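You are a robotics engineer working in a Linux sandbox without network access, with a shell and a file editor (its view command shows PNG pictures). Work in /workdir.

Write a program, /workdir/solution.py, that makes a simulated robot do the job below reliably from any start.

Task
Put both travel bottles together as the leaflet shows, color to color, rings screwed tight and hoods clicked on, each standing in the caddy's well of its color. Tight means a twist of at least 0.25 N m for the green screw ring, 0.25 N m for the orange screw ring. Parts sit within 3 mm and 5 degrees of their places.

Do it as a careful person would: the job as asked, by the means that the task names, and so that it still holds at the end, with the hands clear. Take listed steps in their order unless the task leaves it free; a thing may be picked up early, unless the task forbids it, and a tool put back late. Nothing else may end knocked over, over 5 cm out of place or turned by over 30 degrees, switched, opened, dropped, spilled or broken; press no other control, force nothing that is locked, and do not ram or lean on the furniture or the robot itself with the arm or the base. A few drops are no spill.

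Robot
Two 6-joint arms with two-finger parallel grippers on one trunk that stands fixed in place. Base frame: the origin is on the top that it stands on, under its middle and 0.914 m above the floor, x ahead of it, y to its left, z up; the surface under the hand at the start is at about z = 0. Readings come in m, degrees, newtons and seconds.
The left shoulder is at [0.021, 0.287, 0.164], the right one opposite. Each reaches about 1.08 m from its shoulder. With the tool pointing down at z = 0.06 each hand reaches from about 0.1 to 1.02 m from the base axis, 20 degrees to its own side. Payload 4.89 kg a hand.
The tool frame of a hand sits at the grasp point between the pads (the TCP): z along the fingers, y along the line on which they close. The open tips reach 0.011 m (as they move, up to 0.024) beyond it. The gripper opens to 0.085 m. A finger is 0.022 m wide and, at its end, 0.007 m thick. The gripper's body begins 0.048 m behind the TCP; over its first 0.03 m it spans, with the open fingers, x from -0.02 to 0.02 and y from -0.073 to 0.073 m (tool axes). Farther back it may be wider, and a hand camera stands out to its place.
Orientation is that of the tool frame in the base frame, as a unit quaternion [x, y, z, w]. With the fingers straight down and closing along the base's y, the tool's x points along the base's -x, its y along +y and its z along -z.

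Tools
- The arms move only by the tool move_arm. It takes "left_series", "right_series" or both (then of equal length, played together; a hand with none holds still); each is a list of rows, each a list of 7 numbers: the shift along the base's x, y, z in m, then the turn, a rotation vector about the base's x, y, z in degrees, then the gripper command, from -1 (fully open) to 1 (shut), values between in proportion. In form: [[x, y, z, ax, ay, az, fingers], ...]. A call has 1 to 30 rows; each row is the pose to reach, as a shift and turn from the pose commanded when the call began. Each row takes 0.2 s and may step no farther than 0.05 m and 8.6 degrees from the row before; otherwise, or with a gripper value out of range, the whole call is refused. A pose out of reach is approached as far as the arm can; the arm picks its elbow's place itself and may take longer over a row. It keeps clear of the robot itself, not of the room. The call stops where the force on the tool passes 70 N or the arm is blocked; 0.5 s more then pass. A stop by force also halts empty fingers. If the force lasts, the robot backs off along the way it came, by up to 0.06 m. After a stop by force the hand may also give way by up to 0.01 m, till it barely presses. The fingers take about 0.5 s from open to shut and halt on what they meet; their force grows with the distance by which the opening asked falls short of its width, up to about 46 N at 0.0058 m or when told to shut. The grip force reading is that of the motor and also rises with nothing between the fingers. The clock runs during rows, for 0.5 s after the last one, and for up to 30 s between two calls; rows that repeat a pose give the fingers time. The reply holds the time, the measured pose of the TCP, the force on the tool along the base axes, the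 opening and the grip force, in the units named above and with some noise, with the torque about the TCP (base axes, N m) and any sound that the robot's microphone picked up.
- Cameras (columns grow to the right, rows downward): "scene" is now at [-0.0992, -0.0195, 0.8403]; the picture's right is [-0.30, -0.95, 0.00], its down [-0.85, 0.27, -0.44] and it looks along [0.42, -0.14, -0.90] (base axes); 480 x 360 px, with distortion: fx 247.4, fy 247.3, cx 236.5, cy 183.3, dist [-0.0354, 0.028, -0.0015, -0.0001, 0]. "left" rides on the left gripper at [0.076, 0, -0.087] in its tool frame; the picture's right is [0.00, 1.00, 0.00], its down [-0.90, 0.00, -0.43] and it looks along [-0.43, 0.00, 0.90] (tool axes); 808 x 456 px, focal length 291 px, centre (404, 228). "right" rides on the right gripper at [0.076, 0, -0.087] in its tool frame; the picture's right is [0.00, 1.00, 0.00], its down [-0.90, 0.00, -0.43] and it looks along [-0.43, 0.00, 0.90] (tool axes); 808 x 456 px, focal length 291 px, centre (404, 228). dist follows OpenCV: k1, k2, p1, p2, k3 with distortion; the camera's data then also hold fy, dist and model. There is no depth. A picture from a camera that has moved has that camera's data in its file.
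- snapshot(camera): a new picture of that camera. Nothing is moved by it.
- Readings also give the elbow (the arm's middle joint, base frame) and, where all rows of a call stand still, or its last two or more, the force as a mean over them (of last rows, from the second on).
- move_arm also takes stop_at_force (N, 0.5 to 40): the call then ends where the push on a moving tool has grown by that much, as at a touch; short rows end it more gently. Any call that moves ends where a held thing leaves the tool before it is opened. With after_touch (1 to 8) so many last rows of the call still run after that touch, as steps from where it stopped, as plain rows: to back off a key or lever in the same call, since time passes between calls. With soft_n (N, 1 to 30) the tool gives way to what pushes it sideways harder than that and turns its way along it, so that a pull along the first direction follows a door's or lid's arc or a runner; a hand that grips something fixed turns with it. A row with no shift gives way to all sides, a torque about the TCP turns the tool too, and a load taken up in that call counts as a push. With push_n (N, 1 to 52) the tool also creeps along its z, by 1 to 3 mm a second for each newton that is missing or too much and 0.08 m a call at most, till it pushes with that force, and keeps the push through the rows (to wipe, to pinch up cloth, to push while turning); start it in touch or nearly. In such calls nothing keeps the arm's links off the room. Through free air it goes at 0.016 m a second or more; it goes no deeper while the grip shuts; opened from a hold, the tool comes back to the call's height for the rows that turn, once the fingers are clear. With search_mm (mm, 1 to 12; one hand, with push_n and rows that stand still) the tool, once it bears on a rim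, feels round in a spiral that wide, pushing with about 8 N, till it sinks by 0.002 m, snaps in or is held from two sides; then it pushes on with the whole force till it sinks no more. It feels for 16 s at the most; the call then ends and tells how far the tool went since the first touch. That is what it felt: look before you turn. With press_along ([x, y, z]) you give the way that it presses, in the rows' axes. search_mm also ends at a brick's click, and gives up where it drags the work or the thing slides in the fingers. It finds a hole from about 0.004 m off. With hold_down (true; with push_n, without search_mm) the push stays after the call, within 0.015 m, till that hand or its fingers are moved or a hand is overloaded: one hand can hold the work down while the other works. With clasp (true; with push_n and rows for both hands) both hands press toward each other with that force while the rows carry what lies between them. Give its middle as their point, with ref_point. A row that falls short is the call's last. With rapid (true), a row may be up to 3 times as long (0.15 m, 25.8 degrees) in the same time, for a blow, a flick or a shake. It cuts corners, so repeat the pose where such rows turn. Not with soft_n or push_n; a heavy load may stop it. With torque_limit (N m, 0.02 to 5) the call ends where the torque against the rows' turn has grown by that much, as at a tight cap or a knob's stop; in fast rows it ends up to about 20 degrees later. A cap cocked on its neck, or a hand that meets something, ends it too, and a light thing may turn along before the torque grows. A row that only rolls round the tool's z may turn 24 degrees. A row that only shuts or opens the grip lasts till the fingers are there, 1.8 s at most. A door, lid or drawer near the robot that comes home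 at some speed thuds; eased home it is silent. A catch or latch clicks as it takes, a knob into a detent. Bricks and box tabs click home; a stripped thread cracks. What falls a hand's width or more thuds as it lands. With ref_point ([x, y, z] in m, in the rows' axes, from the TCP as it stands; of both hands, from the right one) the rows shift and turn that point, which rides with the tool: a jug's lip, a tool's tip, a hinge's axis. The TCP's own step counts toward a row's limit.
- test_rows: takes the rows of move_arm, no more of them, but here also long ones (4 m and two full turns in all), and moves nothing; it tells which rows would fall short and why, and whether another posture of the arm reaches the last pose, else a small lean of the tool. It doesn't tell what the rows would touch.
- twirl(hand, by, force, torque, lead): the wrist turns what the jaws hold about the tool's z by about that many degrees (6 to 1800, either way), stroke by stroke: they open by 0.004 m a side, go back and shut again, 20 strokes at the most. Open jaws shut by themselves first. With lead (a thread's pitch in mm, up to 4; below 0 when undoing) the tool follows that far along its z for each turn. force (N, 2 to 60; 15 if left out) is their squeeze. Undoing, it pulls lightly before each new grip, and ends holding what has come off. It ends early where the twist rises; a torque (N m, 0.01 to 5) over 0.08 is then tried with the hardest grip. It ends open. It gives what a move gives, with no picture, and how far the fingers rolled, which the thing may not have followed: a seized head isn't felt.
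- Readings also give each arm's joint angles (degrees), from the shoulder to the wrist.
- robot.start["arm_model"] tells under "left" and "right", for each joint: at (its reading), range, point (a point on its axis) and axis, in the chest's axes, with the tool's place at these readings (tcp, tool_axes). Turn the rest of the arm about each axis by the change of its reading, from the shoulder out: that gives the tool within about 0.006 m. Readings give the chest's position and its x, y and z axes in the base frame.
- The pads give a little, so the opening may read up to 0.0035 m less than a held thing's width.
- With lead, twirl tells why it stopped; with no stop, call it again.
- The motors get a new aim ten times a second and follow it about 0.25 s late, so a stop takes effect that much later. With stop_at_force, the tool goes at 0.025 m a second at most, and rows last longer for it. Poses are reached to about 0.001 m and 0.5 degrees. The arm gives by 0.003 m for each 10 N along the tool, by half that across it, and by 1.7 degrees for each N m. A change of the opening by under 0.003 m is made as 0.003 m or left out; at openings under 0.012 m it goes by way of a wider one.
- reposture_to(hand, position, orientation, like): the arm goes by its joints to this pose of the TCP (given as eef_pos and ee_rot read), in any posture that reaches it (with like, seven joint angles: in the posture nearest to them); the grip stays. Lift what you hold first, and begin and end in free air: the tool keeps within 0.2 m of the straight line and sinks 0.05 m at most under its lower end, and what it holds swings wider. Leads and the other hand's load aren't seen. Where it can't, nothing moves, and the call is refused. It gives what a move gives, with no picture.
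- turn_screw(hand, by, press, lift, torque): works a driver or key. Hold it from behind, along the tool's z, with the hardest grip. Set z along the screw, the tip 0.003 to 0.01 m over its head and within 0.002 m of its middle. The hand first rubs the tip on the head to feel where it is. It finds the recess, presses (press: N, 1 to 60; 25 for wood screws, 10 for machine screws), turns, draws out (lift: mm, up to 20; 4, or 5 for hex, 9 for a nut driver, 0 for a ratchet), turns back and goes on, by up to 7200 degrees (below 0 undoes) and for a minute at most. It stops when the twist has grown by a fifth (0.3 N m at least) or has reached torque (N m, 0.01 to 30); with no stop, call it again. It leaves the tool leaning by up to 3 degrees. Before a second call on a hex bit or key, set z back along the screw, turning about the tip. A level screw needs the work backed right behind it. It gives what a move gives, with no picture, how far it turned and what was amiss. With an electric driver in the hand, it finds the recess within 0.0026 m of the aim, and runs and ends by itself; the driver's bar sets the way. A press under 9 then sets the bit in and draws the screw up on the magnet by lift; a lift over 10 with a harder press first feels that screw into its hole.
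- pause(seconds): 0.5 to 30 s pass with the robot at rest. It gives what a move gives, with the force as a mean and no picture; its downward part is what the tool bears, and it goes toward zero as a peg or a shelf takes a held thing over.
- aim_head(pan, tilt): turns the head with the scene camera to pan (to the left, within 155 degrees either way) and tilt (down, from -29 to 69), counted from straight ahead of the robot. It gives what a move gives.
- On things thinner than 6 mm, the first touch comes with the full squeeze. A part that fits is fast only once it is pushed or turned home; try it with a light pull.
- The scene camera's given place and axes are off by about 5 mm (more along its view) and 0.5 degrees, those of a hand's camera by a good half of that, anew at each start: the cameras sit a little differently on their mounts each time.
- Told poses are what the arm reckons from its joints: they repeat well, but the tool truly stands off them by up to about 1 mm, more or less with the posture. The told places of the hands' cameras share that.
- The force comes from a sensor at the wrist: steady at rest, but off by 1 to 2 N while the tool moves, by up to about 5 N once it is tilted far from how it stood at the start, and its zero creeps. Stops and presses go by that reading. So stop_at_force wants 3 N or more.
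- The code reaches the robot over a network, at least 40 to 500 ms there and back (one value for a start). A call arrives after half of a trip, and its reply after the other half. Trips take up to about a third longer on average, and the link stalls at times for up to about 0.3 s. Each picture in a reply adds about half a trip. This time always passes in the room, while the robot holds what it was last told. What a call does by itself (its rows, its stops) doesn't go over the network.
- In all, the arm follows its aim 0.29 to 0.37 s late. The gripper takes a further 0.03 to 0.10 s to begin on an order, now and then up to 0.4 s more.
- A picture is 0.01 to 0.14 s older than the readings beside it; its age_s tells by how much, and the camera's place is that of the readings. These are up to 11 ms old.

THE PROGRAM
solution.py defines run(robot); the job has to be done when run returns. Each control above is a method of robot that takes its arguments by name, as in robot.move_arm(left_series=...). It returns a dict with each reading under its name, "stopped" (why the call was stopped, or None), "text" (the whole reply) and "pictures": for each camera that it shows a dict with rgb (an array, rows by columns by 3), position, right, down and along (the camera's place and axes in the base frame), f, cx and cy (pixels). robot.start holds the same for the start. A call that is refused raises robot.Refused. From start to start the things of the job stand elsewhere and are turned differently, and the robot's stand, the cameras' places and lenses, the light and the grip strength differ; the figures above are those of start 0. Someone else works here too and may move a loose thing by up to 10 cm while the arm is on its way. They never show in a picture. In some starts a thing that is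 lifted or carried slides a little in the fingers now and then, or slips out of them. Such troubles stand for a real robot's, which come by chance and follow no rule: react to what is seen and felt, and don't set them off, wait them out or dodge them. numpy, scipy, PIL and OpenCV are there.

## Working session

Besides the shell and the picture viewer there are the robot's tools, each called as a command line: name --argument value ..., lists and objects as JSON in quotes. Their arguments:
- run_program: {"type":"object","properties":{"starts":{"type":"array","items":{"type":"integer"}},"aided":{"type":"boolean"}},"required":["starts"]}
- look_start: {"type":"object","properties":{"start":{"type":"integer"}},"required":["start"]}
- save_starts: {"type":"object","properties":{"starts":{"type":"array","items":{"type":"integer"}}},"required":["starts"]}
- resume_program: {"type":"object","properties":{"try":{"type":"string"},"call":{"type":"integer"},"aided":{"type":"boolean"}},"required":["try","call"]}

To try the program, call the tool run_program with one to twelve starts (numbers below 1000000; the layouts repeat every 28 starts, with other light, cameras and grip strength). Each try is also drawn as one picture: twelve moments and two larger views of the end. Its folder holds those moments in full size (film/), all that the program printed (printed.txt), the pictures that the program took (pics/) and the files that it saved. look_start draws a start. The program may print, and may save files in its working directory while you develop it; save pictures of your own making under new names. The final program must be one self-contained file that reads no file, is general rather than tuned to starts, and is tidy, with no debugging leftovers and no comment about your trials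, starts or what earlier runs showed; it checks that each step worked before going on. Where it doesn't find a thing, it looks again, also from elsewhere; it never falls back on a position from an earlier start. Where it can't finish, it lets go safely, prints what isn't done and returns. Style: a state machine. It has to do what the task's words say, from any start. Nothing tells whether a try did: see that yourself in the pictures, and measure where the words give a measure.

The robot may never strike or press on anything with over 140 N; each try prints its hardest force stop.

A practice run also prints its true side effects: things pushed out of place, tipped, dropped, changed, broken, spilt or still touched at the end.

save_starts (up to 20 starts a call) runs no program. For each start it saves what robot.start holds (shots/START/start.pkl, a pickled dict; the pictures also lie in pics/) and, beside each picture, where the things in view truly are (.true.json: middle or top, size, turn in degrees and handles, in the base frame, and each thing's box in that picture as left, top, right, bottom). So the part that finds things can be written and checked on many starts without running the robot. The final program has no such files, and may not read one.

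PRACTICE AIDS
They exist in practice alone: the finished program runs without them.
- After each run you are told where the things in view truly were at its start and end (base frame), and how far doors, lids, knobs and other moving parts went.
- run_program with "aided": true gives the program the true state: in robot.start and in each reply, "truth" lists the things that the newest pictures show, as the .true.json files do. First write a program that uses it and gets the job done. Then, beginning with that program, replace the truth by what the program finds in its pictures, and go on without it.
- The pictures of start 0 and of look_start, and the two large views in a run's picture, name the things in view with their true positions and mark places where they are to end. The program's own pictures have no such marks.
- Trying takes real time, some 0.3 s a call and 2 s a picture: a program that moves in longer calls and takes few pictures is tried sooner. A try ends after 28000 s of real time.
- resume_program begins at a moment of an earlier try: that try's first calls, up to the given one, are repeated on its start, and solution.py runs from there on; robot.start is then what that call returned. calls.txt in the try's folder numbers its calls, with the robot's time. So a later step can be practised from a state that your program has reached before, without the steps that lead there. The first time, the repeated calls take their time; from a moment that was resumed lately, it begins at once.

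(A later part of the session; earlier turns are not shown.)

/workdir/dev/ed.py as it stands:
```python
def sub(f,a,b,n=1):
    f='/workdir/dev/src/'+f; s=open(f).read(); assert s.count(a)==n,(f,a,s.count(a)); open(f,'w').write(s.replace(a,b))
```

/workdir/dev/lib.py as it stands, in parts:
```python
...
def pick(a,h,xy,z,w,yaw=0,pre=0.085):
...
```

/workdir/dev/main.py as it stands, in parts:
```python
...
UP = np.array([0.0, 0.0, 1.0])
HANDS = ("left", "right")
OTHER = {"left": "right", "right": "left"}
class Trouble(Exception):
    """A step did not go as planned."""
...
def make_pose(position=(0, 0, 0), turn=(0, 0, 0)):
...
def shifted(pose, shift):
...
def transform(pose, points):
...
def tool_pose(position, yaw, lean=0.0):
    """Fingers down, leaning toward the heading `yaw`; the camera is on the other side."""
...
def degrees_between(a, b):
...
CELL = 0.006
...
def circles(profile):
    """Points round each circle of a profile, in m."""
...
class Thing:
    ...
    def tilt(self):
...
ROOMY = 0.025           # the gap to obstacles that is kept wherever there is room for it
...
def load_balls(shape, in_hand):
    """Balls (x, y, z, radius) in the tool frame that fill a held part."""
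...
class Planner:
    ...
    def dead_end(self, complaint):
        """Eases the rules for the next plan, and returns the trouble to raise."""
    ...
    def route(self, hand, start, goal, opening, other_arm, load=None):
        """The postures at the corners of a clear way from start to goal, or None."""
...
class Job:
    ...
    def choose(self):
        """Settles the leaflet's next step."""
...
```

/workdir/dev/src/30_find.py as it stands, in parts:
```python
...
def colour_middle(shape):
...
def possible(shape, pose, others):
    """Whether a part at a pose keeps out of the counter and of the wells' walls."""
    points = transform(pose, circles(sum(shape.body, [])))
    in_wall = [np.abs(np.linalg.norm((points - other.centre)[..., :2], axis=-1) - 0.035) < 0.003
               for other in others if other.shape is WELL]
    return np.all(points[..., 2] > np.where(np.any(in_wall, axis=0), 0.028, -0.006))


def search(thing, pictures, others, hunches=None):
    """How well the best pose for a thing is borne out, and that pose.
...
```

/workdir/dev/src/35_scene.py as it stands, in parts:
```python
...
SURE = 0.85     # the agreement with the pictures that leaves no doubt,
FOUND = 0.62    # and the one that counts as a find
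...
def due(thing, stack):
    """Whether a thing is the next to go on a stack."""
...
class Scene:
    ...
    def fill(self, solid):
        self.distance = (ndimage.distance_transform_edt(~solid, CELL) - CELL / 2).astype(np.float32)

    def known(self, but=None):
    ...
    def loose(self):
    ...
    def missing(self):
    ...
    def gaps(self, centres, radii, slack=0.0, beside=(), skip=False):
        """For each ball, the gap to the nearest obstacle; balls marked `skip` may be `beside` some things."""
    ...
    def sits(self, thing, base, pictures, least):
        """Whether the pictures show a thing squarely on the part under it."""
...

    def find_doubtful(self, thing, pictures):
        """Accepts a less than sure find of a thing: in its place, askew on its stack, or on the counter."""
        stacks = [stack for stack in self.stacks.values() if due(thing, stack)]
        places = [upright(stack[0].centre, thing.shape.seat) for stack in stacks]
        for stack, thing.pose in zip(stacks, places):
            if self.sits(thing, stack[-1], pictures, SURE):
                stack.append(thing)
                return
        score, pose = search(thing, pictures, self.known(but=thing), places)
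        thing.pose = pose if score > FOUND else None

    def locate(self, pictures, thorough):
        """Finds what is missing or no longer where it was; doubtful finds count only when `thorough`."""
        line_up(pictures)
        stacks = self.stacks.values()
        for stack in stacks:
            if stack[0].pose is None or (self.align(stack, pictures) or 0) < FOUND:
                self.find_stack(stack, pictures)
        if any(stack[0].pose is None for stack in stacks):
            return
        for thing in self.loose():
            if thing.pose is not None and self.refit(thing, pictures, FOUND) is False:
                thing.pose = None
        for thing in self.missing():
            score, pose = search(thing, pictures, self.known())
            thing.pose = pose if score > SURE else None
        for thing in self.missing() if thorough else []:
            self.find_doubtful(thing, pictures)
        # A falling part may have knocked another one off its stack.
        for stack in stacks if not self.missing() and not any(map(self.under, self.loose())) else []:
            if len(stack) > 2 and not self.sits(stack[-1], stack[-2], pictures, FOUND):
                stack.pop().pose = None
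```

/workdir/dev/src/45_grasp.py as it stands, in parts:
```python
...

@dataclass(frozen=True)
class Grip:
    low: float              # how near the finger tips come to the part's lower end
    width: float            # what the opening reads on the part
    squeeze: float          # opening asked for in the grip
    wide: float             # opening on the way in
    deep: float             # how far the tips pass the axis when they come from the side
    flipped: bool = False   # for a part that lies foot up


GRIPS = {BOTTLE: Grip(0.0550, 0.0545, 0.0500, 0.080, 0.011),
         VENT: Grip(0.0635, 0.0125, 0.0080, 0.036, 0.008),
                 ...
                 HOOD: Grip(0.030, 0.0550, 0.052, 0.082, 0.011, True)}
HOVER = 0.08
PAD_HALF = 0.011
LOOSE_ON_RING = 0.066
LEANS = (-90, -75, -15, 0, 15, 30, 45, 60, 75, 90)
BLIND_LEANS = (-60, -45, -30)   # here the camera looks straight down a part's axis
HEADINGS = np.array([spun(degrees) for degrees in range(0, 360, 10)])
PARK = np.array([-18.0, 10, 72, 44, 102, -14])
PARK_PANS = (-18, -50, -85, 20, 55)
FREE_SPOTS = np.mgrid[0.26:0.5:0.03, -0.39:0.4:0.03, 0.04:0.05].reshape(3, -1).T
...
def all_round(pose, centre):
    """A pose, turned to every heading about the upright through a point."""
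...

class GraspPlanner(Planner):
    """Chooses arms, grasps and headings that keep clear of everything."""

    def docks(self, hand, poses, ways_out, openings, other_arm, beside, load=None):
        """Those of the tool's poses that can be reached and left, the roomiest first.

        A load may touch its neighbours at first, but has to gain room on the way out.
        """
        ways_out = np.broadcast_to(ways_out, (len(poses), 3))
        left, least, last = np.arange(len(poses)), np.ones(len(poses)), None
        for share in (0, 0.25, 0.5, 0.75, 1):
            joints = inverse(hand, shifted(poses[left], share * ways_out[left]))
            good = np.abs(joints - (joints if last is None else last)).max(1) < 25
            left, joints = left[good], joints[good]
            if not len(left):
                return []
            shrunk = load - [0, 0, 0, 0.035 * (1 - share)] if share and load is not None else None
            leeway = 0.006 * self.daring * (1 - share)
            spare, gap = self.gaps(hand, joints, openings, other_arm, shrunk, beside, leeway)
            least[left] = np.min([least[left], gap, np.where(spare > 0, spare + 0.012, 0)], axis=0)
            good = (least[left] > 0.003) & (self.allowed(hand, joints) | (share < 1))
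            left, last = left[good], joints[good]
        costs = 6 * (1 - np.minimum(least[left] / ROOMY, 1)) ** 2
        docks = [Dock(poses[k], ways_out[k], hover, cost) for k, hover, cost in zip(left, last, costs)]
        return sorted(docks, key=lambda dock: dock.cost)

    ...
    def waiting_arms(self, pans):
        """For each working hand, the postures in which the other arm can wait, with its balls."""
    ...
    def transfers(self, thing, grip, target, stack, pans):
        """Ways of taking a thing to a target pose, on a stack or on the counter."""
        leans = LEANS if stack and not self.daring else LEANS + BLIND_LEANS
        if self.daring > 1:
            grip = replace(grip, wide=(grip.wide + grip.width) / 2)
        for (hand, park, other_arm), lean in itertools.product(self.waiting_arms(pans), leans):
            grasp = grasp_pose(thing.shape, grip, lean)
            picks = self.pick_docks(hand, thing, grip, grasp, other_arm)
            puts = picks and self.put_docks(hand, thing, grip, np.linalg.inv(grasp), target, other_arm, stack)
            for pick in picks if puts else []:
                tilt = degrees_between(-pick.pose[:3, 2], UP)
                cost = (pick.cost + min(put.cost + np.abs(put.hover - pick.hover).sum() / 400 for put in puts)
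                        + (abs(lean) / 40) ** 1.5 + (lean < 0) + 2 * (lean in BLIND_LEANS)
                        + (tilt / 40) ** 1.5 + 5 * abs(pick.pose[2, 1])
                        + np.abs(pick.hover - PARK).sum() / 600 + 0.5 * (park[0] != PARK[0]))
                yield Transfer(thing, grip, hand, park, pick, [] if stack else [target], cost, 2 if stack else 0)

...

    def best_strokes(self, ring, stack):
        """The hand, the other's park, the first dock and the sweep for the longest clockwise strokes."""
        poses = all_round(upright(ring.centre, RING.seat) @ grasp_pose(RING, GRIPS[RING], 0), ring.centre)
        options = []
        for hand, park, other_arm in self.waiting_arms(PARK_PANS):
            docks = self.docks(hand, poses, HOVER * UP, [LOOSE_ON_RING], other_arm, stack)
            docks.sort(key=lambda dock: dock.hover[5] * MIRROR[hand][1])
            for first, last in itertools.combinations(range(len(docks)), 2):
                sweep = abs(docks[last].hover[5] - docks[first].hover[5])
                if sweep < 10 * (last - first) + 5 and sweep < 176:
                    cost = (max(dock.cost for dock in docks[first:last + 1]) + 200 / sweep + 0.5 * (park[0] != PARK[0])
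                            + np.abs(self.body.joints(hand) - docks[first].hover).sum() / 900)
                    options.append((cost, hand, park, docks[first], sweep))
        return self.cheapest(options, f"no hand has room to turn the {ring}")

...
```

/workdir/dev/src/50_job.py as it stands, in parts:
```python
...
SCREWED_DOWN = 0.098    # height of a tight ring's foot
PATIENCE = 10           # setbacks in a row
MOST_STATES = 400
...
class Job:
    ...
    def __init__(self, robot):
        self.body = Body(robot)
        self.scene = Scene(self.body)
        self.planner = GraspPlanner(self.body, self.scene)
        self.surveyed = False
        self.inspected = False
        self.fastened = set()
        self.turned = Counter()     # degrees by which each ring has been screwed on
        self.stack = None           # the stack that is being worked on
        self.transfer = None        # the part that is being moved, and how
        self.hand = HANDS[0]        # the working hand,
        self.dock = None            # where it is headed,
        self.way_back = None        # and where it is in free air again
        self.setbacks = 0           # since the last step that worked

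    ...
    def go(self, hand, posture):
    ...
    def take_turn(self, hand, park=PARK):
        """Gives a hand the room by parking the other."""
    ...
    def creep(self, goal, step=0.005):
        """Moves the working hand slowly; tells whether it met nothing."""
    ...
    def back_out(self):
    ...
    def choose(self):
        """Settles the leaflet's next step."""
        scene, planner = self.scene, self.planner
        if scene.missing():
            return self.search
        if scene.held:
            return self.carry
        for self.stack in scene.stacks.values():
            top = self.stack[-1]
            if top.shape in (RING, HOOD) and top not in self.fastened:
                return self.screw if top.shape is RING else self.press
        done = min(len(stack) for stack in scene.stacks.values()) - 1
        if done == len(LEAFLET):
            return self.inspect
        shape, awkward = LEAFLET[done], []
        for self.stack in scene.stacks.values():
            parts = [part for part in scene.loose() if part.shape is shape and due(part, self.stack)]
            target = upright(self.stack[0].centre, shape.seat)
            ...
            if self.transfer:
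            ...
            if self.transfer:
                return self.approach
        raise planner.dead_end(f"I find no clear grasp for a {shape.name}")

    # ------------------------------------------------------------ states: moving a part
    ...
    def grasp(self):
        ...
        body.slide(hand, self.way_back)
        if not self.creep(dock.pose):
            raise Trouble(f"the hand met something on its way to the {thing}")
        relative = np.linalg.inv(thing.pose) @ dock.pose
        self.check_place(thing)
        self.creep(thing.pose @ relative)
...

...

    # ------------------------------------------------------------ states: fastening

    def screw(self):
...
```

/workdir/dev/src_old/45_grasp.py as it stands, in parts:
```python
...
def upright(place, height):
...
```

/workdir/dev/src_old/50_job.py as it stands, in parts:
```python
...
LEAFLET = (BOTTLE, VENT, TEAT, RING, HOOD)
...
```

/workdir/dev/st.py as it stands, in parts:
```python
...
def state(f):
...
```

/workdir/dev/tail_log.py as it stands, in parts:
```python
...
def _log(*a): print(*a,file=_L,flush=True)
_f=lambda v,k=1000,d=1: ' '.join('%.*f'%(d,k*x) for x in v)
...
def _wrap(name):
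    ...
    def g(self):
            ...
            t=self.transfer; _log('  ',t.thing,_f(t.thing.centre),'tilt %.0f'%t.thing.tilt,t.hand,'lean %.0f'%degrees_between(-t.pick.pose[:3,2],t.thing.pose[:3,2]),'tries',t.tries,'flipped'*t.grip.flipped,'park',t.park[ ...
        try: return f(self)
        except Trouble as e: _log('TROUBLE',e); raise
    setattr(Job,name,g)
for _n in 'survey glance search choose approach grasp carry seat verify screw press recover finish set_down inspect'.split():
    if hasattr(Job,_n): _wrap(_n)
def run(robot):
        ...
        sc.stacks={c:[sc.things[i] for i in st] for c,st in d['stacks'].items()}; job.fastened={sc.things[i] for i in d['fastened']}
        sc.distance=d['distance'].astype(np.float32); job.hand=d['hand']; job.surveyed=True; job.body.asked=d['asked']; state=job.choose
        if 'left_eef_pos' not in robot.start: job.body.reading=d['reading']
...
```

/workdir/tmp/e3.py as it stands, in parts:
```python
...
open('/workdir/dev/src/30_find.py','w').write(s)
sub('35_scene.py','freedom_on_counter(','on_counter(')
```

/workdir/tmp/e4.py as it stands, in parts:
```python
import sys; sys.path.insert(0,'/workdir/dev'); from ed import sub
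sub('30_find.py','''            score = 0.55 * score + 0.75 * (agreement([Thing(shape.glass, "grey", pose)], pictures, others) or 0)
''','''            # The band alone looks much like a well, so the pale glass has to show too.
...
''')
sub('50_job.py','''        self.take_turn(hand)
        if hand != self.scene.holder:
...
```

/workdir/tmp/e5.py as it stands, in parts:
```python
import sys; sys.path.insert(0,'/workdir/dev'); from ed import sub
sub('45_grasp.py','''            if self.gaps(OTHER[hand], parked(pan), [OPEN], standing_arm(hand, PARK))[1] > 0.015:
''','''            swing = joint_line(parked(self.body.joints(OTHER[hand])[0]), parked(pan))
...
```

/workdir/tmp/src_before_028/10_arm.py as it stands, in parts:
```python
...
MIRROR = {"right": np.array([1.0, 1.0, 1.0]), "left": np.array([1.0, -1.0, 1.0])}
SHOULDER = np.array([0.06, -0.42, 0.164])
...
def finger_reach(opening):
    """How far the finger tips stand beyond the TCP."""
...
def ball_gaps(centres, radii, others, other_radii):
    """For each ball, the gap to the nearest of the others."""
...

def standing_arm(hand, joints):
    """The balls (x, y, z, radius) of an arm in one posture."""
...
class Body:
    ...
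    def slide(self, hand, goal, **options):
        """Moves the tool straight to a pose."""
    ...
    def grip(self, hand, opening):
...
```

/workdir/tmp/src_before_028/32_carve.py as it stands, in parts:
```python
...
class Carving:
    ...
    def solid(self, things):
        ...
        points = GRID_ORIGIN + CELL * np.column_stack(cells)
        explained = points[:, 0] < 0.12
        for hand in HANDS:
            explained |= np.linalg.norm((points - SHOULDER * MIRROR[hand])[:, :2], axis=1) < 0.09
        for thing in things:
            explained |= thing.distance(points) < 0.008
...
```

```bash
cd /workdir && cp -r dev/src tmp/src_before_030 && python3 - <<'E'
import sys; sys.path.insert(0,'/workdir/dev')
from ed import sub
# --- perception
sub('30_find.py','''    """Whether a part at a pose keeps out of the counter and of the wells' walls."""
    points = transform(pose, circles(sum(shape.body, [])))
''','''    """Whether a part at a pose keeps out of the counter, the wells' walls, the robot's feet and its twin."""
    points, centre = transform(pose, circles(sum(shape.body, []))), transform(pose, UP * shape.height / 2)
    if (on_robot(centre, 0.075)
            or any(other.shape is shape and np.linalg.norm(other.centre - centre) < 0.03 for other in others)):
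        return False
''')
sub('10_arm.py','''def standing_arm(hand, joints):''','''def on_robot(points, radius):
    """Whether points lie within a radius of the upright axis of a shoulder."""
    return np.hypot(points[..., 0] - SHOULDER[0], np.abs(points[..., 1]) + SHOULDER[1]) < radius


def standing_arm(hand, joints):''')
sub('32_carve.py','''        explained = points[:, 0] < 0.12
        for hand in HANDS:
            explained |= np.linalg.norm((points - SHOULDER * MIRROR[hand])[:, :2], axis=1) < 0.09
''','''        explained = (points[:, 0] < 0.12) | on_robot(points, 0.09)
''')
sub('35_scene.py','''    def find_doubtful(self, thing, pictures):
        """Accepts a less than sure find of a thing: in its place, askew on its stack, or on the counter."""
        stacks = [stack for stack in self.stacks.values() if due(thing, stack)]
        places = [upright(stack[0].centre, thing.shape.seat) for stack in stacks]
        for stack, thing.pose in zip(stacks, places):
            if self.sits(thing, stack[-1], pictures, SURE):
                stack.append(thing)
                return
        score, pose = search(thing, pictures, self.known(but=thing), places)
        thing.pose = pose if score > FOUND else None
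''','''    def find(self, thing, pictures, sure):
        """Seeks a thing in its place and on the counter; unless it has to be `sure`, also askew on something."""
        stacks = [stack for stack in self.stacks.values() if due(thing, stack)]
        places = [upright(stack[0].centre, thing.shape.seat) for stack in stacks]
        for stack, thing.pose in zip(stacks, places):
            if self.sits(thing, stack[-1], pictures, SURE):
                stack.append(thing)
                return
        score, pose = search(thing, pictures, self.known(but=thing), None if sure else places)
        thing.pose = pose if score > (SURE if sure else FOUND) else None
''')
sub('35_scene.py','''        for thing in self.missing():
            score, pose = search(thing, pictures, self.known())
            thing.pose = pose if score > SURE else None
        for thing in self.missing() if thorough else []:
            self.find_doubtful(thing, pictures)
''','''        for thing in self.missing():
            self.find(thing, pictures, sure=True)
        for thing in self.missing() if thorough else []:
            self.find(thing, pictures, sure=False)
''')
# --- planning
sub('45_grasp.py','''BLIND_LEANS = (-60, -45, -30)   # here the camera looks straight down a part's axis
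''','''BLIND_LEANS = (-60, -45, -30)   # here the camera looks straight down a part's axis
STEEP_LEANS = (-120, -105, 105, 120)    # for a part that is to be laid down again
PUSHER = 0.003          # the opening of fingers that push
''')
sub('45_grasp.py','''class GraspPlanner(Planner):''','''@dataclass
class Push:
    thing: Thing
    hand: str
    park: np.ndarray
    start: Dock
    shift: np.ndarray
    cost: float


class GraspPlanner(Planner):''')
sub('45_grasp.py','''        leans = LEANS if stack and not self.daring else LEANS + BLIND_LEANS
''','''        leans = LEANS + BLIND_LEANS * (self.daring > 0 or not stack) + STEEP_LEANS * (not stack)
''')
sub('45_grasp.py','''    def best_strokes(self, ring, stack):''','''    def escapes(self, thing):
        """Where to start, how far to push and what is gained, for straight pushes into more room."""
        middle, balls = transform(thing.pose, colour_middle(thing.shape)), load_balls(thing.shape, thing.pose)
        floor = max(transform(thing.pose, circles(sum(thing.shape.body, [])))[..., 2].min(), 0)
        for heading in HEADINGS[::2]:
            shifts = np.arange(0, 0.1, 0.002)[:, None] * heading[:3, 0]
            room = self.scene.gaps(middle + shifts, 0.0, beside=[thing], skip=True)
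            merit = np.minimum(room, 0.08) - 0.5 * ball_gaps(middle + shifts, 0, FREE_SPOTS, 0)
            merit[np.minimum.accumulate(room) < min(room[0], thing.shape.radius) - 0.004] = -1
            behind = shifts[np.argmax(ball_gaps((middle - shifts)[:, :2], 0.01, balls[:, :2], balls[:, 3]) > 0)]
            if merit.max() > merit[0] + 0.015:
                yield np.r_[(middle - behind)[:2], floor], shifts[merit.argmax()], merit.max() - merit[0]

    def best_push(self, thing):
        """The best way of pushing a thing that cannot topple into the open, or None."""
        options = []
        for (foot, shift, gain), (hand, park, other_arm), lean in itertools.product(
                self.escapes(thing) if thing.tilt > 45 or thing.shape.height < 0.06 else [],
                self.waiting_arms(PARK_PANS[:3:2]), (0, 25, -25, 50)):
            tip = foot + UP * (0.005 + PAD_HALF * abs(np.sin(np.radians(lean))))
            poses = all_round(tool_pose(tip, 0, lean) @ make_pose(-UP * finger_reach(PUSHER)), tip)
            for run in self.docks(hand, poses, shift, [PUSHER], other_arm, [thing])[:6]:
                ways_out = np.array([UP, -run.pose[:3, 2]]) * 1.5 * HOVER
                for dock in self.docks(hand, np.array([run.pose] * 2), ways_out, [PUSHER], other_arm, [thing])[:1]:
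                    cost = max(run.cost, dock.cost) - 40 * gain + abs(lean) / 50 + 0.5 * (park[0] != PARK[0])
                    options.append(Push(thing, hand, park, dock, shift, cost))
        for option in sorted(options, key=lambda option: option.cost)[:8]:
            if self.route(option.hand, PARK, option.start.hover, PUSHER, standing_arm(OTHER[option.hand], option.park)):
                return option
        return None

    def best_strokes(self, ring, stack):''')
# --- job
sub('50_job.py','''        self.hand = HANDS[0]        # the working hand,''','''        self.cramped = []           # parts that the fingers found no room round,
        self.push = None            # and how one of them is to be freed
        self.hand = HANDS[0]        # the working hand,''')
sub('50_job.py','''        shape, awkward = LEAFLET[done], []
''','''        while self.cramped:
            part = self.cramped.pop()
            self.push = planner.best_push(part) if part in scene.loose() else None
            if self.push:
                return self.nudge
        shape, awkward = LEAFLET[done], []
''')
sub('50_job.py','''        raise planner.dead_end(f"I find no clear grasp for a {shape.name}")
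''','''        self.cramped = awkward if planner.daring else []
        raise planner.dead_end(f"I find no clear grasp for a {shape.name}")
''')
sub('50_job.py','''        if not self.creep(dock.pose):
            raise Trouble(f"the hand met something on its way to the {thing}")
        relative''','''        if not self.creep(dock.pose):
            self.cramped = [thing]
            raise Trouble(f"the hand met something on its way to the {thing}")
        relative''')
sub('50_job.py','''    # ------------------------------------------------------------ states: fastening
''','''    def nudge(self):
        """Pushes a part out of a tight corner with the finger tips."""
        body, push, dock = self.body, self.push, self.push.start
        self.take_turn(push.hand, push.park)
        body.grip(self.hand, PUSHER)
        self.dock = dock
        self.go(self.hand, dock.hover)
        self.way_back = shifted(dock.pose, dock.way_out)
        if not self.creep(dock.pose):
            self.cramped = [push.thing] * (self.setbacks % 2)
            raise Trouble(f"the hand met something on its way behind the {push.thing}")
        self.dock = push.thing.pose = None
        self.creep(shifted(dock.pose, push.shift), step=0.003)
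        body.slide(self.hand, dock.pose, step=0.015)
        self.back_out()
        self.go(self.hand, PARK)
        self.setbacks += 1
        return self.search

    # ------------------------------------------------------------ states: fastening
''')
sub('50_job.py','PATIENCE = 10 ','PATIENCE = 12 ')
E
sed -i "s/set_down inspect'/set_down inspect nudge'/" dev/tail_log.py
python3 - <<'E'
s=open('/workdir/dev/tail_log.py').read()
s=s.replace("        try: return f(self)\n","        if name=='nudge':\n            t=self.push; _log('  ',t.thing,_f(t.thing.centre),'tilt %.0f'%t.thing.tilt,t.hand,'tool %.0f'%degrees_between(-t.start.pose[:3,2],UP),'shift',_f(t.shift),'cost %.1f'%t.cost)\n        try: return f(self)\n")
open('/workdir/dev/tail_log.py','w').write(s)
E
python3 dev/build.py dev/tail_log.py; cat dev/build.py | head -20
cat > tmp/t74.py <<'E'
import sys; sys.path.insert(0,'/workdir/dev')
from st import *
for a in sys.argv[1:]:
    run,n,xy=a.split(':'); job=state('/workdir/runs/%s/s%03d.pkl'%(run,int(n))); sc=job.scene; pl=job.planner
    x=np.array(list(map(float,xy.split(','))))
    th=min([t for t in sc.loose() if t.pose is not None],key=lambda t:np.linalg.norm(t.centre[:2]-x))
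    for t in sc.loose():
        if t is not th and t.shape is th.shape and np.linalg.norm(t.centre-th.centre)<0.03: t.pose=None
    print(a,th,th.tilt.round(),'escapes',[((1000*s[:2]).round().astype(int).tolist(),int(1000*g)) for f,s,g in pl.escapes(th)])
    for pl.daring in (0,1,2,3):
        t0=time.time(); p=pl.best_push(th)
        print('  d',pl.daring,p and (p.hand,p.park[0],(1000*p.shift).round(),'tool %.0f'%degrees_between(-p.start.pose[:3,2],UP),'cost %.1f dock %.1f'%(p.cost,p.start.cost)),'%.0fs'%(time.time()-t0),flush=True)
E
export OMP_NUM_THREADS=1
python3 tmp/t74.py 029_start53:444:0.052,0.078 029_start55:886:0.641,-0.245 029_start60:458:0.447,0.08 > tmp/o1.txt 2>&1 & python3 tmp/t74.py 029_start58:369:0.518,-0.092 029_start59:492:0.457,-0.138 > tmp/o2.txt 2>&1; wait; cat tmp/o1.txt tmp/o2.txt
```

```text
import glob,sys
src=''.join(open(f).read() for f in sorted(glob.glob('/workdir/dev/src/[0-9]*.py')))
open('/workdir/dev/main.py','w').write(src)
tail=''.join(open(f).read() for f in sys.argv[1:])
open('/workdir/solution.py','w').write(src+tail)
029_start53:444:0.052,0.078 grey teat 0.0 escapes [([49, 85], 43), ([17, 97], 50), ([-15, 85], 44), ([-35, 61], 34), ([-44, 37], 29), ([-49, 18], 26), ([-52, 0], 25), ([-51, -18], 26), ([-47, -40], 28), ([-37, -64], 33), ([-16, -93], 43), ([17, -97], 43)]
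  d 0 None 1s
  d 1 None 1s
  d 2 None 1s
  d 3 None 1s
029_start55:886:0.641,-0.245 green hood 108.0 escapes [([-98, 0], 70), ([-92, -34], 88), ([-75, -63], 81), ([-49, -85], 68), ([-17, -97], 52), ([5, -30], 23)]
  d 0 ('right', np.float64(-18.0), array([-92., -34.,   0.]), 'tool 50', 'cost -1.2 dock 1.4') 1s
  d 1 ('right', np.float64(-18.0), array([-98.,   0.,   0.]), 'tool 25', 'cost -1.6 dock 0.7') 1s
  d 2 ('right', np.float64(-18.0), array([-92., -34.,   0.]), 'tool 25', 'cost -2.2 dock 0.8') 1s
  d 3 ('right', np.float64(-18.0), array([-92., -34.,   0.]), 'tool 25', 'cost -2.9 dock 0.1') 2s
029_start60:458:0.447,0.08 grey teat 113.0 escapes [([-68, -25], 24), ([-31, -26], 25), ([-29, -50], 25), ([-9, -49], 25), ([5, -30], 23), ([14, -24], 17)]
  d 0 ('right', np.float64(-18.0), array([  5., -30.,   0.]), 'tool 25', 'cost -0.4 dock 0.1') 1s
  d 1 ('right', np.float64(-18.0), array([ -9., -49.,   0.]), 'tool 25', 'cost -0.5 dock 0.0') 2s
  d 2 ('right', np.float64(-18.0), array([ -9., -49.,   0.]), 'tool 25', 'cost -0.5 dock 0.0') 2s
  d 3 ('right', np.float64(-18.0), array([ -9., -49.,   0.]), 'tool 25', 'cost -0.5 dock 0.0') 3s
029_start58:369:0.518,-0.092 blue vent 74.0 escapes [([-92, -34], 25), ([-61, -51], 37), ([-30, -52], 41), ([-9, -53], 43), ([9, -53], 43), ([19, -33], 28)]
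  d 0 ('right', np.float64(-18.0), array([ -9., -53.,   0.]), 'tool 25', 'cost 0.9 dock 2.1') 1s
  d 1 ('right', np.float64(-18.0), array([ -9., -53.,   0.]), 'tool 25', 'cost 0.9 dock 2.1') 1s
  d 2 ('right', np.float64(-18.0), array([ -9., -53.,   0.]), 'tool 25', 'cost 0.9 dock 2.1') 1s
  d 3 ('right', np.float64(-18.0), array([ -9., -53.,   0.]), 'tool 25', 'cost 0.9 dock 2.1') 1s
029_start59:492:0.457,-0.138 blue vent 74.0 escapes [([78, 0], 28), ([86, 31], 20), ([-90, 0], 29), ([83, -30], 21)]
  d 0 None 0s
  d 1 None 0s
  d 2 None 0s
  d 3 None 0s
```

```bash
cd /workdir && python3 - <<'E'
import sys; sys.path.insert(0,'/workdir/dev')
from ed import sub
sub('45_grasp.py','''        for heading in HEADINGS[::2]:
''','''        for heading, aside in itertools.product(HEADINGS[::2], (0, -0.009, 0.009)):
''')
sub('45_grasp.py','''            behind = shifts[np.argmax(ball_gaps((middle - shifts)[:, :2], 0.01, balls[:, :2], balls[:, 3]) > 0)]
            if merit.max() > merit[0] + 0.015:
                yield np.r_[(middle - behind)[:2], floor], shifts[merit.argmax()], merit.max() - merit[0]
''','''            behind = (middle - shifts + aside * heading[:3, 1])[:, :2]
            start = behind[np.argmax(ball_gaps(behind, 0.01, balls[:, :2], balls[:, 3]) > 0)]
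            if merit.max() > merit[0] + 0.015:
                yield np.r_[start, floor], shifts[merit.argmax()], merit.max() - merit[0] - 2 * abs(aside)
''')
E
python3 dev/build.py dev/tail_log.py; export OMP_NUM_THREADS=1
python3 tmp/t74.py 029_start53:444:0.052,0.078 029_start55:886:0.641,-0.245  > tmp/o1.txt 2>&1 & python3 tmp/t74.py 029_start58:369:0.518,-0.092 029_start59:492:0.457,-0.138 > tmp/o2.txt 2>&1; wait; cat tmp/o1.txt tmp/o2.txt | cut -c1-150; sed -n '222,226p' runs/029_start59/calls.txt | cut -c1-150; grep -n "CHOOSE #224" -B3 runs/029_start59/log.txt | cut -c1-150
```

```text
029_start53:444:0.052,0.078 grey teat 0.0 escapes [([49, 85], 43), ([49, 85], 25), ([49, 85], 25), ([17, 97], 50), ([17, 97], 32), ([17, 97], 32), ([-
  d 0 None 3s
  d 1 None 3s
  d 2 None 3s
  d 3 None 3s
029_start55:886:0.641,-0.245 green hood 108.0 escapes [([-98, 0], 70), ([-98, 0], 52), ([-98, 0], 52), ([-92, -34], 88), ([-92, -34], 70), ([-92, -34]
  d 0 ('right', np.float64(-18.0), array([-92., -34.,   0.]), 'tool 50', 'cost -1.2 dock 1.4') 2s
  d 1 ('right', np.float64(-18.0), array([-98.,   0.,   0.]), 'tool 25', 'cost -1.6 dock 0.7') 2s
  d 2 ('right', np.float64(-18.0), array([-92., -34.,   0.]), 'tool 25', 'cost -2.2 dock 0.8') 4s
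  d 3 ('right', np.float64(-18.0), array([-92., -34.,   0.]), 'tool 25', 'cost -2.9 dock 0.1') 6s
029_start58:369:0.518,-0.092 blue vent 74.0 escapes [([-92, -34], 25), ([-92, -34], 7), ([-92, -34], 7), ([-61, -51], 37), ([-61, -51], 19), ([-61, -5
  d 0 ('right', np.float64(-18.0), array([ -9., -53.,   0.]), 'tool 25', 'cost 0.9 dock 2.1') 3s
  d 1 ('right', np.float64(-18.0), array([ -9., -53.,   0.]), 'tool 25', 'cost 0.9 dock 2.1') 3s
  d 2 ('right', np.float64(-18.0), array([ -9., -53.,   0.]), 'tool 25', 'cost 0.9 dock 2.1') 3s
  d 3 ('right', np.float64(-18.0), array([ -9., -53.,   0.]), 'tool 25', 'cost 0.9 dock 2.1') 3s
029_start59:492:0.457,-0.138 blue vent 74.0 escapes [([78, 0], 28), ([78, 0], 10), ([78, 0], 10), ([86, 31], 20), ([86, 31], 2), ([86, 31], 2), ([-90,
  d 0 None 1s
  d 1 ('left', np.float64(-18.0), array([78.,  0.,  0.]), 'tool 0', 'cost 3.7 dock 4.1') 1s
  d 2 ('left', np.float64(-18.0), array([78.,  0.,  0.]), 'tool 0', 'cost 2.4 dock 2.5') 2s
  d 3 ('left', np.float64(-18.0), array([78.,  0.,  0.]), 'tool 0', 'cost 2.3 dock 1.4') 2s
222 401.3 s move_arm
223 403.3 s move_arm
224 403.4 s snapshot
225 415.1 s move_arm
226 415.3 s snapshot
273-   fit well green bottle dof 2 score 0.90 moved -0.0 0.1 0.0 foot -0.0 0.1 0.0 tilt 0.0 ERR -2.0 0.1 -0.5 tilt 0 yaw -129.0
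274-   fit  blue vent dof 2 score 1.00 moved -0.3 0.3 0.0 foot -0.3 0.3 0.0 tilt 0.0 ERR -1.3 -0.5 0.5 tilt 0 yaw 53.0
275-   sits blue vent True 
276:CHOOSE #224 real 624
```

```bash
cd /workdir && echo /workdir/runs/029_start59/s224.pkl > tmp/resume.txt
```

```text
(no output)
```

resume_program --try "029_start59" --call 224 --aided true

```text
start 59: the program ran to its end; ended at 1153 s after 360 calls; force stops 0; side effects: none; picture: runs/030_start59/film.png
truly, at the start (base frame, m): bottle caddy middle [0.432, -0.031, 0.019], turned -93.0 degrees; green travel bottle middle [0.23, -0.079, 0.053], turned -149.0 degrees; bottle vent middle [0.311, -0.308, 0.036], turned 32.0 degrees; bottle teat middle [0.385, -0.365, 0.02], turned -157.0 degrees; orange travel bottle middle [0.227, 0.106, 0.053], turned 115.0 degrees; bottle vent middle [0.065, -0.069, 0.036], turned 82.0 degrees; bottle teat middle [0.3, 0.255, 0.02], turned 9.0 degrees; green screw ring middle [0.311, -0.211, 0.01], turned 23.0 degrees; orange screw ring middle [0.328, 0.141, 0.01], turned -166.0 degrees; orange bottle hood middle [0.571, -0.315, 0.028], turned -19.0 degrees; scanner cradle plug middle [0.68, 0.13, 0.068], turned 90.0 degrees; scanner cradle cord middle [0.738, 0.123, 0.011]; label printer plug middle [0.68, -0.11, 0.068], turned 90.0 degrees; card terminal plug middle [0.68, 0.35, 0.068], turned 90.0 degrees; stretch wrap roll middle [0.75, -0.3, 0.075], turned 90.0 degrees; bottle leaflet middle [0.484, 0.32, 0.133], turned -90.0 degrees
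truly, at the end (base frame, m): bottle caddy middle [0.432, -0.031, 0.019], turned -93.0 degrees; green travel bottle middle [0.435, 0.019, 0.059], turned -129.0 degrees; bottle vent middle [0.457, -0.138, 0.013], turned -61.0 degrees; bottle teat middle [0.385, -0.365, 0.02], turned -157.0 degrees; orange travel bottle middle [0.43, -0.081, 0.059], turned 85.0 degrees; bottle vent middle [0.434, 0.02, 0.089], turned 53.0 degrees; bottle teat middle [0.3, 0.255, 0.02], turned 9.0 degrees; green screw ring middle [0.311, -0.211, 0.01], turned 23.0 degrees; green bottle hood middle [0.215, -0.399, 0.028], turned 79.0 degrees; orange screw ring middle [0.328, 0.141, 0.01], turned -166.0 degrees; orange bottle hood middle [0.571, -0.315, 0.028], turned -19.0 degrees; bottle leaflet middle [0.484, 0.32, 0.133], turned -90.0 degrees; sealed water bottle middle [0.65, 0.59, 0.101], turned 90.0 degrees; pothos cutting middle [0.496, -0.736, 0.115], turned 90.0 degrees; drying stand middle [0.432, -0.227, 0.034], turned -90.0 degrees; glass plant bowl middle [0.495, -0.75, 0.063], turned 90.0 degrees
truly, parts that move: label roll cover turns from 0 (shut) to 100 (open) degrees: -0 at the start, -0 to -0 on the way, -0 at the end; scan button slides from 0 (shut) to 2 (open) mm: -0 at the start, -0 to -0 on the way, -0 at the end; wrap top drawer slides from 0 (shut) to 430 (open) mm: 0 at the start, 0 to 0 on the way, 0 at the end; serving drawer slides from 0 (shut) to 430 (open) mm: 0 at the start, 0 to 0 on the way, 0 at the end; label text dial turns from -60 (shut) to 60 (open) degrees: -60 at the start, -60 to -60 on the way, -60 at the end
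Setback: I find no clear grasp for a vent.
Setback: I find no clear grasp for a vent.
Setback: I find no clear grasp for a vent.
Setback: the hand met something on its way to the blue vent.
Setback: the hand met something on its way to the blue vent.
Setback: the hand met something on its way behind the blue vent.
Setback: the hand met something on its way behind the blue vent.
Setback: the hand met something on its way to the blue vent.
Setback: the hand met something on its way behind the blue vent.
Setback: the hand met something on its way to the blue vent.
Setback: the hand met something on its way to the blue vent.
Setback: the hand met something on its way behind the blue vent.
Setback: the hand met something on its way behind the blue vent.
Not done for the green bottle: put in the teat, put in the ring, put in the hood.
Not done for the orange bottle: put in the vent, put in the teat, put in the ring, put in the hood.
```

```bash
cd /workdir && grep -n -A9 "^NUDGE" runs/030_start59/log.txt | grep -v "RECOVER\|SEARCH" | cut -c1-230 | head -40; grep -B2 "TROUBLE the hand met something on its way to" runs/030_start59/log.txt | grep stop_at | cut -c1-200; grep -n "CHOOSE" runs/030_start59/log.txt | head -5
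```

```text
123:NUDGE #133 real 412
124-   blue vent 456.2 -138.2 13.5 tilt 74 left tool 0 shift 84.6 30.8 0.0 cost 2.7
125-   #134 t688 r n21 [-281.2 -394.3 28.2]  -> 462.3 -462.6 388.4 F 0.2 -0.6 0.4 Tz -0.09 w 84.8 g 0 q6 -14
126-   #135 t690 l n2 [0.0 0.0 0.0]  -> 461.5 462.4 388.7 F 1.6 -0.2 0.5 Tz -0.04 w 3.5 g 0 q6 -14
127-   #136 t694 l n16 [-51.5 -629.5 -90.9]  -> 409.8 -166.8 298.1 F 1.0 -0.6 0.8 Tz 0.01 w 3.5 g 0 q6 138
128-   #137 t695 l n4 [0.1 -0.1 -150.0]  -> 410.0 -167.3 148.1 F 1.3 -0.5 0.7 Tz 0.02 w 3.5 g 0 q6 138
129-   #138 t699 l n25 [0.0 0.1 -120.0] {'stop_at_force': 6.0} -> 410.4 -166.7 92.0 F 0.3 0.6 1.9 Tz 0.01 w 3.5 g 1 q6 138 stopped in row 14 (left hand): the force on the tool changed by as much as was asked; the commanded pose no
130-TROUBLE the hand met something on its way behind the blue vent
132-   #139 t700 l n4 [-0.4 -0.4 56.0]  -> 409.9 -167.0 148.0 F 1.0 0.5 -0.8 Tz 0.01 w 3.5 g 0 q6 138
--
155:NUDGE #164 real 502
156-   blue vent 456.2 -138.1 13.5 tilt 74 right tool 0 shift 84.6 30.8 0.0 cost 2.8
157-   #165 t746 r n2 [0.0 0.0 0.0]  -> 367.7 -345.4 341.8 F -0.2 0.2 0.4 Tz 0.03 w 2.9 g 0 q6 54
158-   #166 t752 r n21 [46.1 167.0 -184.9]  -> 413.7 -178.6 156.8 F -1.0 -0.6 0.2 Tz 0.02 w 2.9 g 0 q6 -66
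159-   #167 t753 r n2 [-3.5 11.1 -8.9]  -> 410.3 -167.2 147.6 F 0.1 -0.7 0.1 Tz 0.01 w 2.9 g 0 q6 -72
160-   #168 t756 r n24 [-0.0 -0.0 -119.9] {'stop_at_force': 6.0} -> 410.9 -167.0 92.3 F -1.7 -0.2 1.3 Tz 0.00 w 2.9 g 0 q6 -72 stopped in row 14 (right hand): the force on the tool changed by as much as was asked; the commanded po
161-TROUBLE the hand met something on its way behind the blue vent
163-   #169 t758 r n4 [-0.7 -0.2 55.7]  -> 409.8 -167.1 148.0 F -0.4 -0.7 -0.1 Tz -0.02 w 2.9 g 0 q6 -72
164-GLANCE #169 real 521
--
219:NUDGE #232 real 689
220-   blue vent 456.2 -138.2 13.5 tilt 74 right tool 0 shift 82.7 30.1 0.0 cost 3.9
221-   #233 t890 l n22 [-181.3 413.4 23.0]  -> 479.6 450.1 384.0 F 1.1 -0.1 0.1 Tz -0.04 w 85.1 g 0 q6 -22
222-   #234 t892 l n2 [-18.0 12.6 5.1]  -> 462.3 463.1 388.6 F 0.7 -0.4 0.3 Tz -0.07 w 85.1 g 0 q6 -14
223-   #235 t893 r n2 [0.0 0.0 0.0]  -> 461.6 -462.8 389.0 F -0.1 -0.8 0.3 Tz -0.11 w 2.9 g 0 q6 -14
224-   #236 t898 r n15 [-51.4 295.5 -171.1]  -> 410.3 -166.1 218.0 F -0.9 -0.6 0.2 Tz -0.01 w 2.9 g 0 q6 -92
225-   #237 t899 r n2 [-0.0 -0.3 -70.0]  -> 410.0 -167.2 148.2 F -0.9 -0.4 0.7 Tz 0.00 w 2.9 g 0 q6 -92
226-   #238 t903 r n25 [0.0 0.0 -120.1] {'stop_at_force': 6.0} -> 410.6 -167.3 92.0 F -0.5 0.2 1.2 Tz 0.00 w 2.9 g 0 q6 -92 stopped in row 14 (right hand): the force on the tool changed by as much as was asked; the commanded pose 
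227-TROUBLE the hand met something on its way behind the blue vent
--
308:NUDGE #320 real 943
309-   blue vent 456.0 -138.2 13.5 tilt 74 left tool 0 shift -90.0 0.0 0.0 cost 3.6
310-   #321 t1075 r n22 [-267.1 -378.2 24.9]  -> 478.6 -455.2 385.6 F -0.5 -1.2 0.3 Tz -0.13 w 85.1 g 0 q6 -20
311-   #322 t1076 r n1 [-16.7 -7.5 3.4]  -> 461.6 -462.1 389.0 F -0.4 -1.6 0.2 Tz -0.19 w 85.1 g 0 q6 -14
312-   #323 t1078 l n2 [0.0 0.0 0.0]  -> 461.5 462.5 388.8 F 1.5 0.4 -0.9 Tz 0.02 w 1.9 g 0 q6 -14
313-   #324 t1082 l n17 [6.8 -616.5 -90.9]  -> 468.2 -154.5 297.6 F 1.0 0.5 -1.0 Tz 0.01 w 1.9 g 0 q6 154
314-   #325 t1084 l n4 [0.1 0.1 -149.9]  -> 468.2 -153.9 148.3 F 0.6 0.7 -1.4 Tz 0.02 w 1.9 g 0 q6 154
315-   #326 t1089 l n25 [0.1 -0.0 -120.1] {'stop_at_force': 6.0} -> 468.3 -154.2 48.0 F 1.6 0.8 0.5 Tz 0.02 w 1.9 g 0 q6 154 stopped in row 23 (left hand): the force on the tool changed by as much as was asked; the commanded pose 
316-TROUBLE the hand met something on its way behind the blue vent
--
   #71 t566 l n16 [0.0 -0.1 -79.9] {'stop_at_force': 6.0} -> 419.3 -158.7 90.9 F 0.5 0.9 2.4 Tz -0.01 w 24.8 g 0 q6 -94 stopped in row 8 (left hand): the force on the tool changed by as much as was as
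   #91 t603 r n16 [-0.0 0.1 -80.0] {'stop_at_force': 6.0} -> 419.0 -159.5 91.0 F -1.2 0.4 1.8 Tz 0.00 w 24.0 g 0 q6 166 stopped in row 8 (right hand): the force on the tool changed by as much as was a
   #186 t791 l n17 [0.0 0.0 -80.0] {'stop_at_force': 6.0} -> 414.8 -158.5 84.0 F 1.3 -0.4 1.3 Tz 0.01 w 25.3 g 0 q6 -82 stopped in row 9 (left hand): the force on the tool changed by as much as was as
   #258 t943 l n17 [29.7 -10.0 -73.8] {'stop_at_force': 6.0} -> 398.8 -150.6 87.5 F 1.2 0.1 0.6 Tz -0.01 w 24.8 g 0 q6 -90 stopped in row 8 (left hand): the force on the tool changed by as much as was
   #280 t987 r n17 [-0.1 -0.1 -80.1] {'stop_at_force': 6.0} -> 413.7 -158.6 84.4 F -0.4 0.4 2.0 Tz 0.00 w 24.0 g 0 q6 156 stopped in row 9 (right hand): the force on the tool changed by as much as was
1:CHOOSE #0 real 0
13:CHOOSE #12 real 43
44:CHOOSE #53 real 173
56:CHOOSE #65 real 231
81:CHOOSE #86 real 286
```

```bash
cd /workdir && python3 - <<'E'
import sys; sys.path.insert(0,'/workdir/dev')
from ed import sub
sub('35_scene.py','''        self.distance = (ndimage.distance_transform_edt(~solid, CELL) - CELL / 2).astype(np.float32)
''','''        """Sets the map: each cell's distance from the surface of the solid ones, below zero inside."""
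        outside, inside = (ndimage.distance_transform_edt(cells, CELL) - CELL / 2 for cells in (~solid, solid))
        self.distance = np.where(solid, -inside, outside).astype(np.float32)
''')
sub('45_grasp.py','''            leeway = 0.006 * self.daring * (1 - share)
''','''            leeway = LEEWAY * self.daring * (1 - share)
''')
sub('45_grasp.py','''        costs = 6 * (1 - np.minimum(least[left] / ROOMY, 1)) ** 2
''','''        costs = 6 * (1 - np.minimum((least[left] - LEEWAY * self.daring) / ROOMY, 1)) ** 2
''')
sub('45_grasp.py','''HOVER = 0.08
''','''HOVER = 0.08
LEEWAY = 0.006          # by which the map may be overstepped, for each degree of daring
''')
s=open('/workdir/dev/st.py').read()
s=s.replace("sc.distance=d['distance'].astype(np.float32);","sc.fill(d['distance']<0);")
open('/workdir/dev/st.py','w').write(s)
s=open('/workdir/dev/tail_log.py').read()
s=s.replace("sc.distance=d['distance'].astype(np.float32);","sc.fill(d['distance']<0);")
open('/workdir/dev/tail_log.py','w').write(s)
E
sed -i "s/'tool %.0f'%degrees_between(-p.start.pose\[:3,2\],UP),/'tool %.0f'%degrees_between(-p.start.pose[:3,2],UP),(1000*p.start.pose[:3,3]).round(),p.start.pose[:3,1].round(1),/; s/^    print(a,th.*/    print(a,th,th.tilt.round())/" tmp/t74.py
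python3 dev/build.py dev/tail_log.py; export OMP_NUM_THREADS=1
python3 tmp/t74.py 030_start59:53:0.457,-0.138 029_start59:492:0.457,-0.138 > tmp/o1.txt 2>&1 & python3 tmp/t59.py 029_start59:492 029_start60:458 029_start55:886 > tmp/o2.txt 2>&1; wait; cat tmp/o1.txt tmp/o2.txt | cut -c1-220; grep -h "no clear grasp" -B2 runs/02[78]_*/log.txt | grep -c CHOOSE
```

```text
030_start59:53:0.457,-0.138 blue vent 74.0
  d 0 None 1s
  d 1 None 1s
  d 2 None 1s
  d 3 None 1s
029_start59:492:0.457,-0.138 blue vent 74.0
  d 0 None 1s
  d 1 ('left', np.float64(-18.0), array([78.,  0.,  0.]), 'tool 0', array([ 404., -153.,   28.]), array([-1. ,  0.2,  0. ]), 'cost 6.4 dock 6.8') 1s
  d 2 ('left', np.float64(-18.0), array([78.,  0.,  0.]), 'tool 0', array([ 404., -153.,   28.]), array([-1. ,  0.2,  0. ]), 'cost 7.8 dock 7.6') 1s
  d 3 ('left', np.float64(-18.0), array([78.,  0.,  0.]), 'tool 0', array([ 404., -153.,   28.]), array([-0.9,  0.3,  0. ]), 'cost 11.3 dock 8.7') 2s
Traceback (most recent call last):
  File "/workdir/tmp/t59.py", line 10, in <module>
    print(s,r.__name__,t.thing,'tilt %.0f'%t.thing.tilt,t.hand,'F'*t.grip.flipped,'lean %.0f'%degrees_between(-t.pick.pose[:3,2],t.thing.pose[:3,2]),'tool %.0f roll %.2f'%(degrees_between(-t.pick.pose[:3,2],UP),t.pick.po
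                       ^^^^^^^
AttributeError: 'NoneType' object has no attribute 'thing'
40
```

```bash
cd /workdir && cat > tmp/t59.py <<'E'
import sys; sys.path.insert(0,'/workdir/dev')
from st import *
for a in sys.argv[1:]:
    run,n=a.split(':'); f='/workdir/runs/%s/s%03d.pkl'%(run,int(n))
    job=state(f); s=a; t0=time.time()
    for k in range(5):
      try:
        r=job.choose(); t=job.transfer
        if r.__name__=='nudge': p=job.push; print(s,'d%d'%job.planner.daring,'PUSH',p.thing,p.thing.centre.round(2),'tilt %.0f'%p.thing.tilt,(1000*p.shift[:2]).round(),'cost %.1f'%p.cost,'%.0fs'%(time.time()-t0),flush=True)
        elif r.__name__=='approach': print(s,'d%d'%job.planner.daring,t.thing,t.thing.centre.round(2),'tilt %.0f'%t.thing.tilt,'F'*t.grip.flipped,'lean %.0f'%degrees_between(-t.pick.pose[:3,2],t.thing.pose[:3,2]),'to',[int(round(degrees_between(x[:3,2],UP))) for x in t.spots],'cost %.1f'%t.cost,'%.0fs'%(time.time()-t0),flush=True)
        else: print(s,r.__name__)
        break
      except Trouble as e: err=e
    else: print(s,'DEAD',err,[(str(t),t.centre.round(2).tolist(),int(t.tilt)) for t in job.cramped],flush=True)
E
python3 - <<'E' > tmp/deads.txt
import glob,re
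for f in sorted(glob.glob('/workdir/runs/02[789]_*/log.txt')):
    L=open(f).read().splitlines(); last=None; seen=False
    for l in L:
        if l.startswith('CHOOSE'): last=int(l.split('#')[1].split()[0])
        if l.startswith(('SEAT','SCREW','PRESS','SET_DOWN')): seen=False
        if 'no clear grasp' in l and not seen: seen=True; print('%s:%d'%(f.split('/')[3],last))
E
wc -l tmp/deads.txt; export OMP_NUM_THREADS=1; (timeout 560 python3 tmp/t59.py $(sed -n '1~2p' tmp/deads.txt) > tmp/o1.txt 2>&1 &  timeout 560 python3 tmp/t59.py $(sed -n '2~2p' tmp/deads.txt) > tmp/o2.txt 2>&1; wait); cat tmp/o1.txt tmp/o2.txt | sort | cut -c1-200
```

```text
19 tmp/deads.txt
027_start28:822 d3 PUSH orange hood [ 0.57 -0.1   0.03] tilt 108 [-67.  57.] cost 10.5 58s
027_start32:307 d0 blue vent [0.4  0.09 0.02] tilt 79 F lean 90 to [74] cost 8.8 2s
027_start35:168 d2 PUSH grey teat [ 0.38 -0.19  0.01] tilt 113 [77. 28.] cost -0.3 28s
027_start36:106 d2 PUSH orange bottle [0.03 0.11 0.03] tilt 90 [98.  0.] cost -1.0 33s
027_start39:132 d0 blue vent [ 0.51 -0.23  0.02] tilt 79  lean 105 to [74] cost 8.1 1s
027_start39:381 d2 PUSH blue vent [ 0.7  -0.44  0.03] tilt 143 [-49.  85.] cost 0.3 14s
028_start41:111 d1 orange bottle [0.35 0.26 0.03] tilt 91  lean 30 to [] cost 8.2 14s
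028_start43:648 d2 PUSH orange hood [0.06 0.07 0.03] tilt 108 [ 75. -63.] cost -0.5 31s
028_start44:183 d2 PUSH blue vent [0.47 0.23 0.01] tilt 74 [-86. -31.] cost 3.2 16s
028_start47:92 d2 PUSH green bottle [ 0.36 -0.06  0.03] tilt 89 [-70. -59.] cost 2.5 32s
029_start53:238 DEAD I find no clear grasp for a teat [('grey teat', [0.05, 0.08, 0.02], 0)]
029_start55:331 d0 grey teat [ 0.25 -0.24  0.01] tilt 113  lean 105 to [40] cost 7.7 7s
029_start55:618 d2 PUSH green hood [ 0.64 -0.24  0.03] tilt 108 [-98.   0.] cost -0.2 31s
029_start56:111 d2 PUSH orange bottle [ 0.12 -0.    0.03] tilt 90 [37. 64.] cost 5.4 32s
029_start56:316 d1 blue vent [ 0.58 -0.19  0.04] tilt 0  lean 15 to [] cost 6.1 18s
029_start56:501 DEAD I find no clear grasp for a teat [('grey teat', [0.11, 0.42, 0.01], 112)]
029_start59:224 d3 PUSH blue vent [ 0.46 -0.14  0.01] tilt 74 [78.  0.] cost 14.1 30s
```

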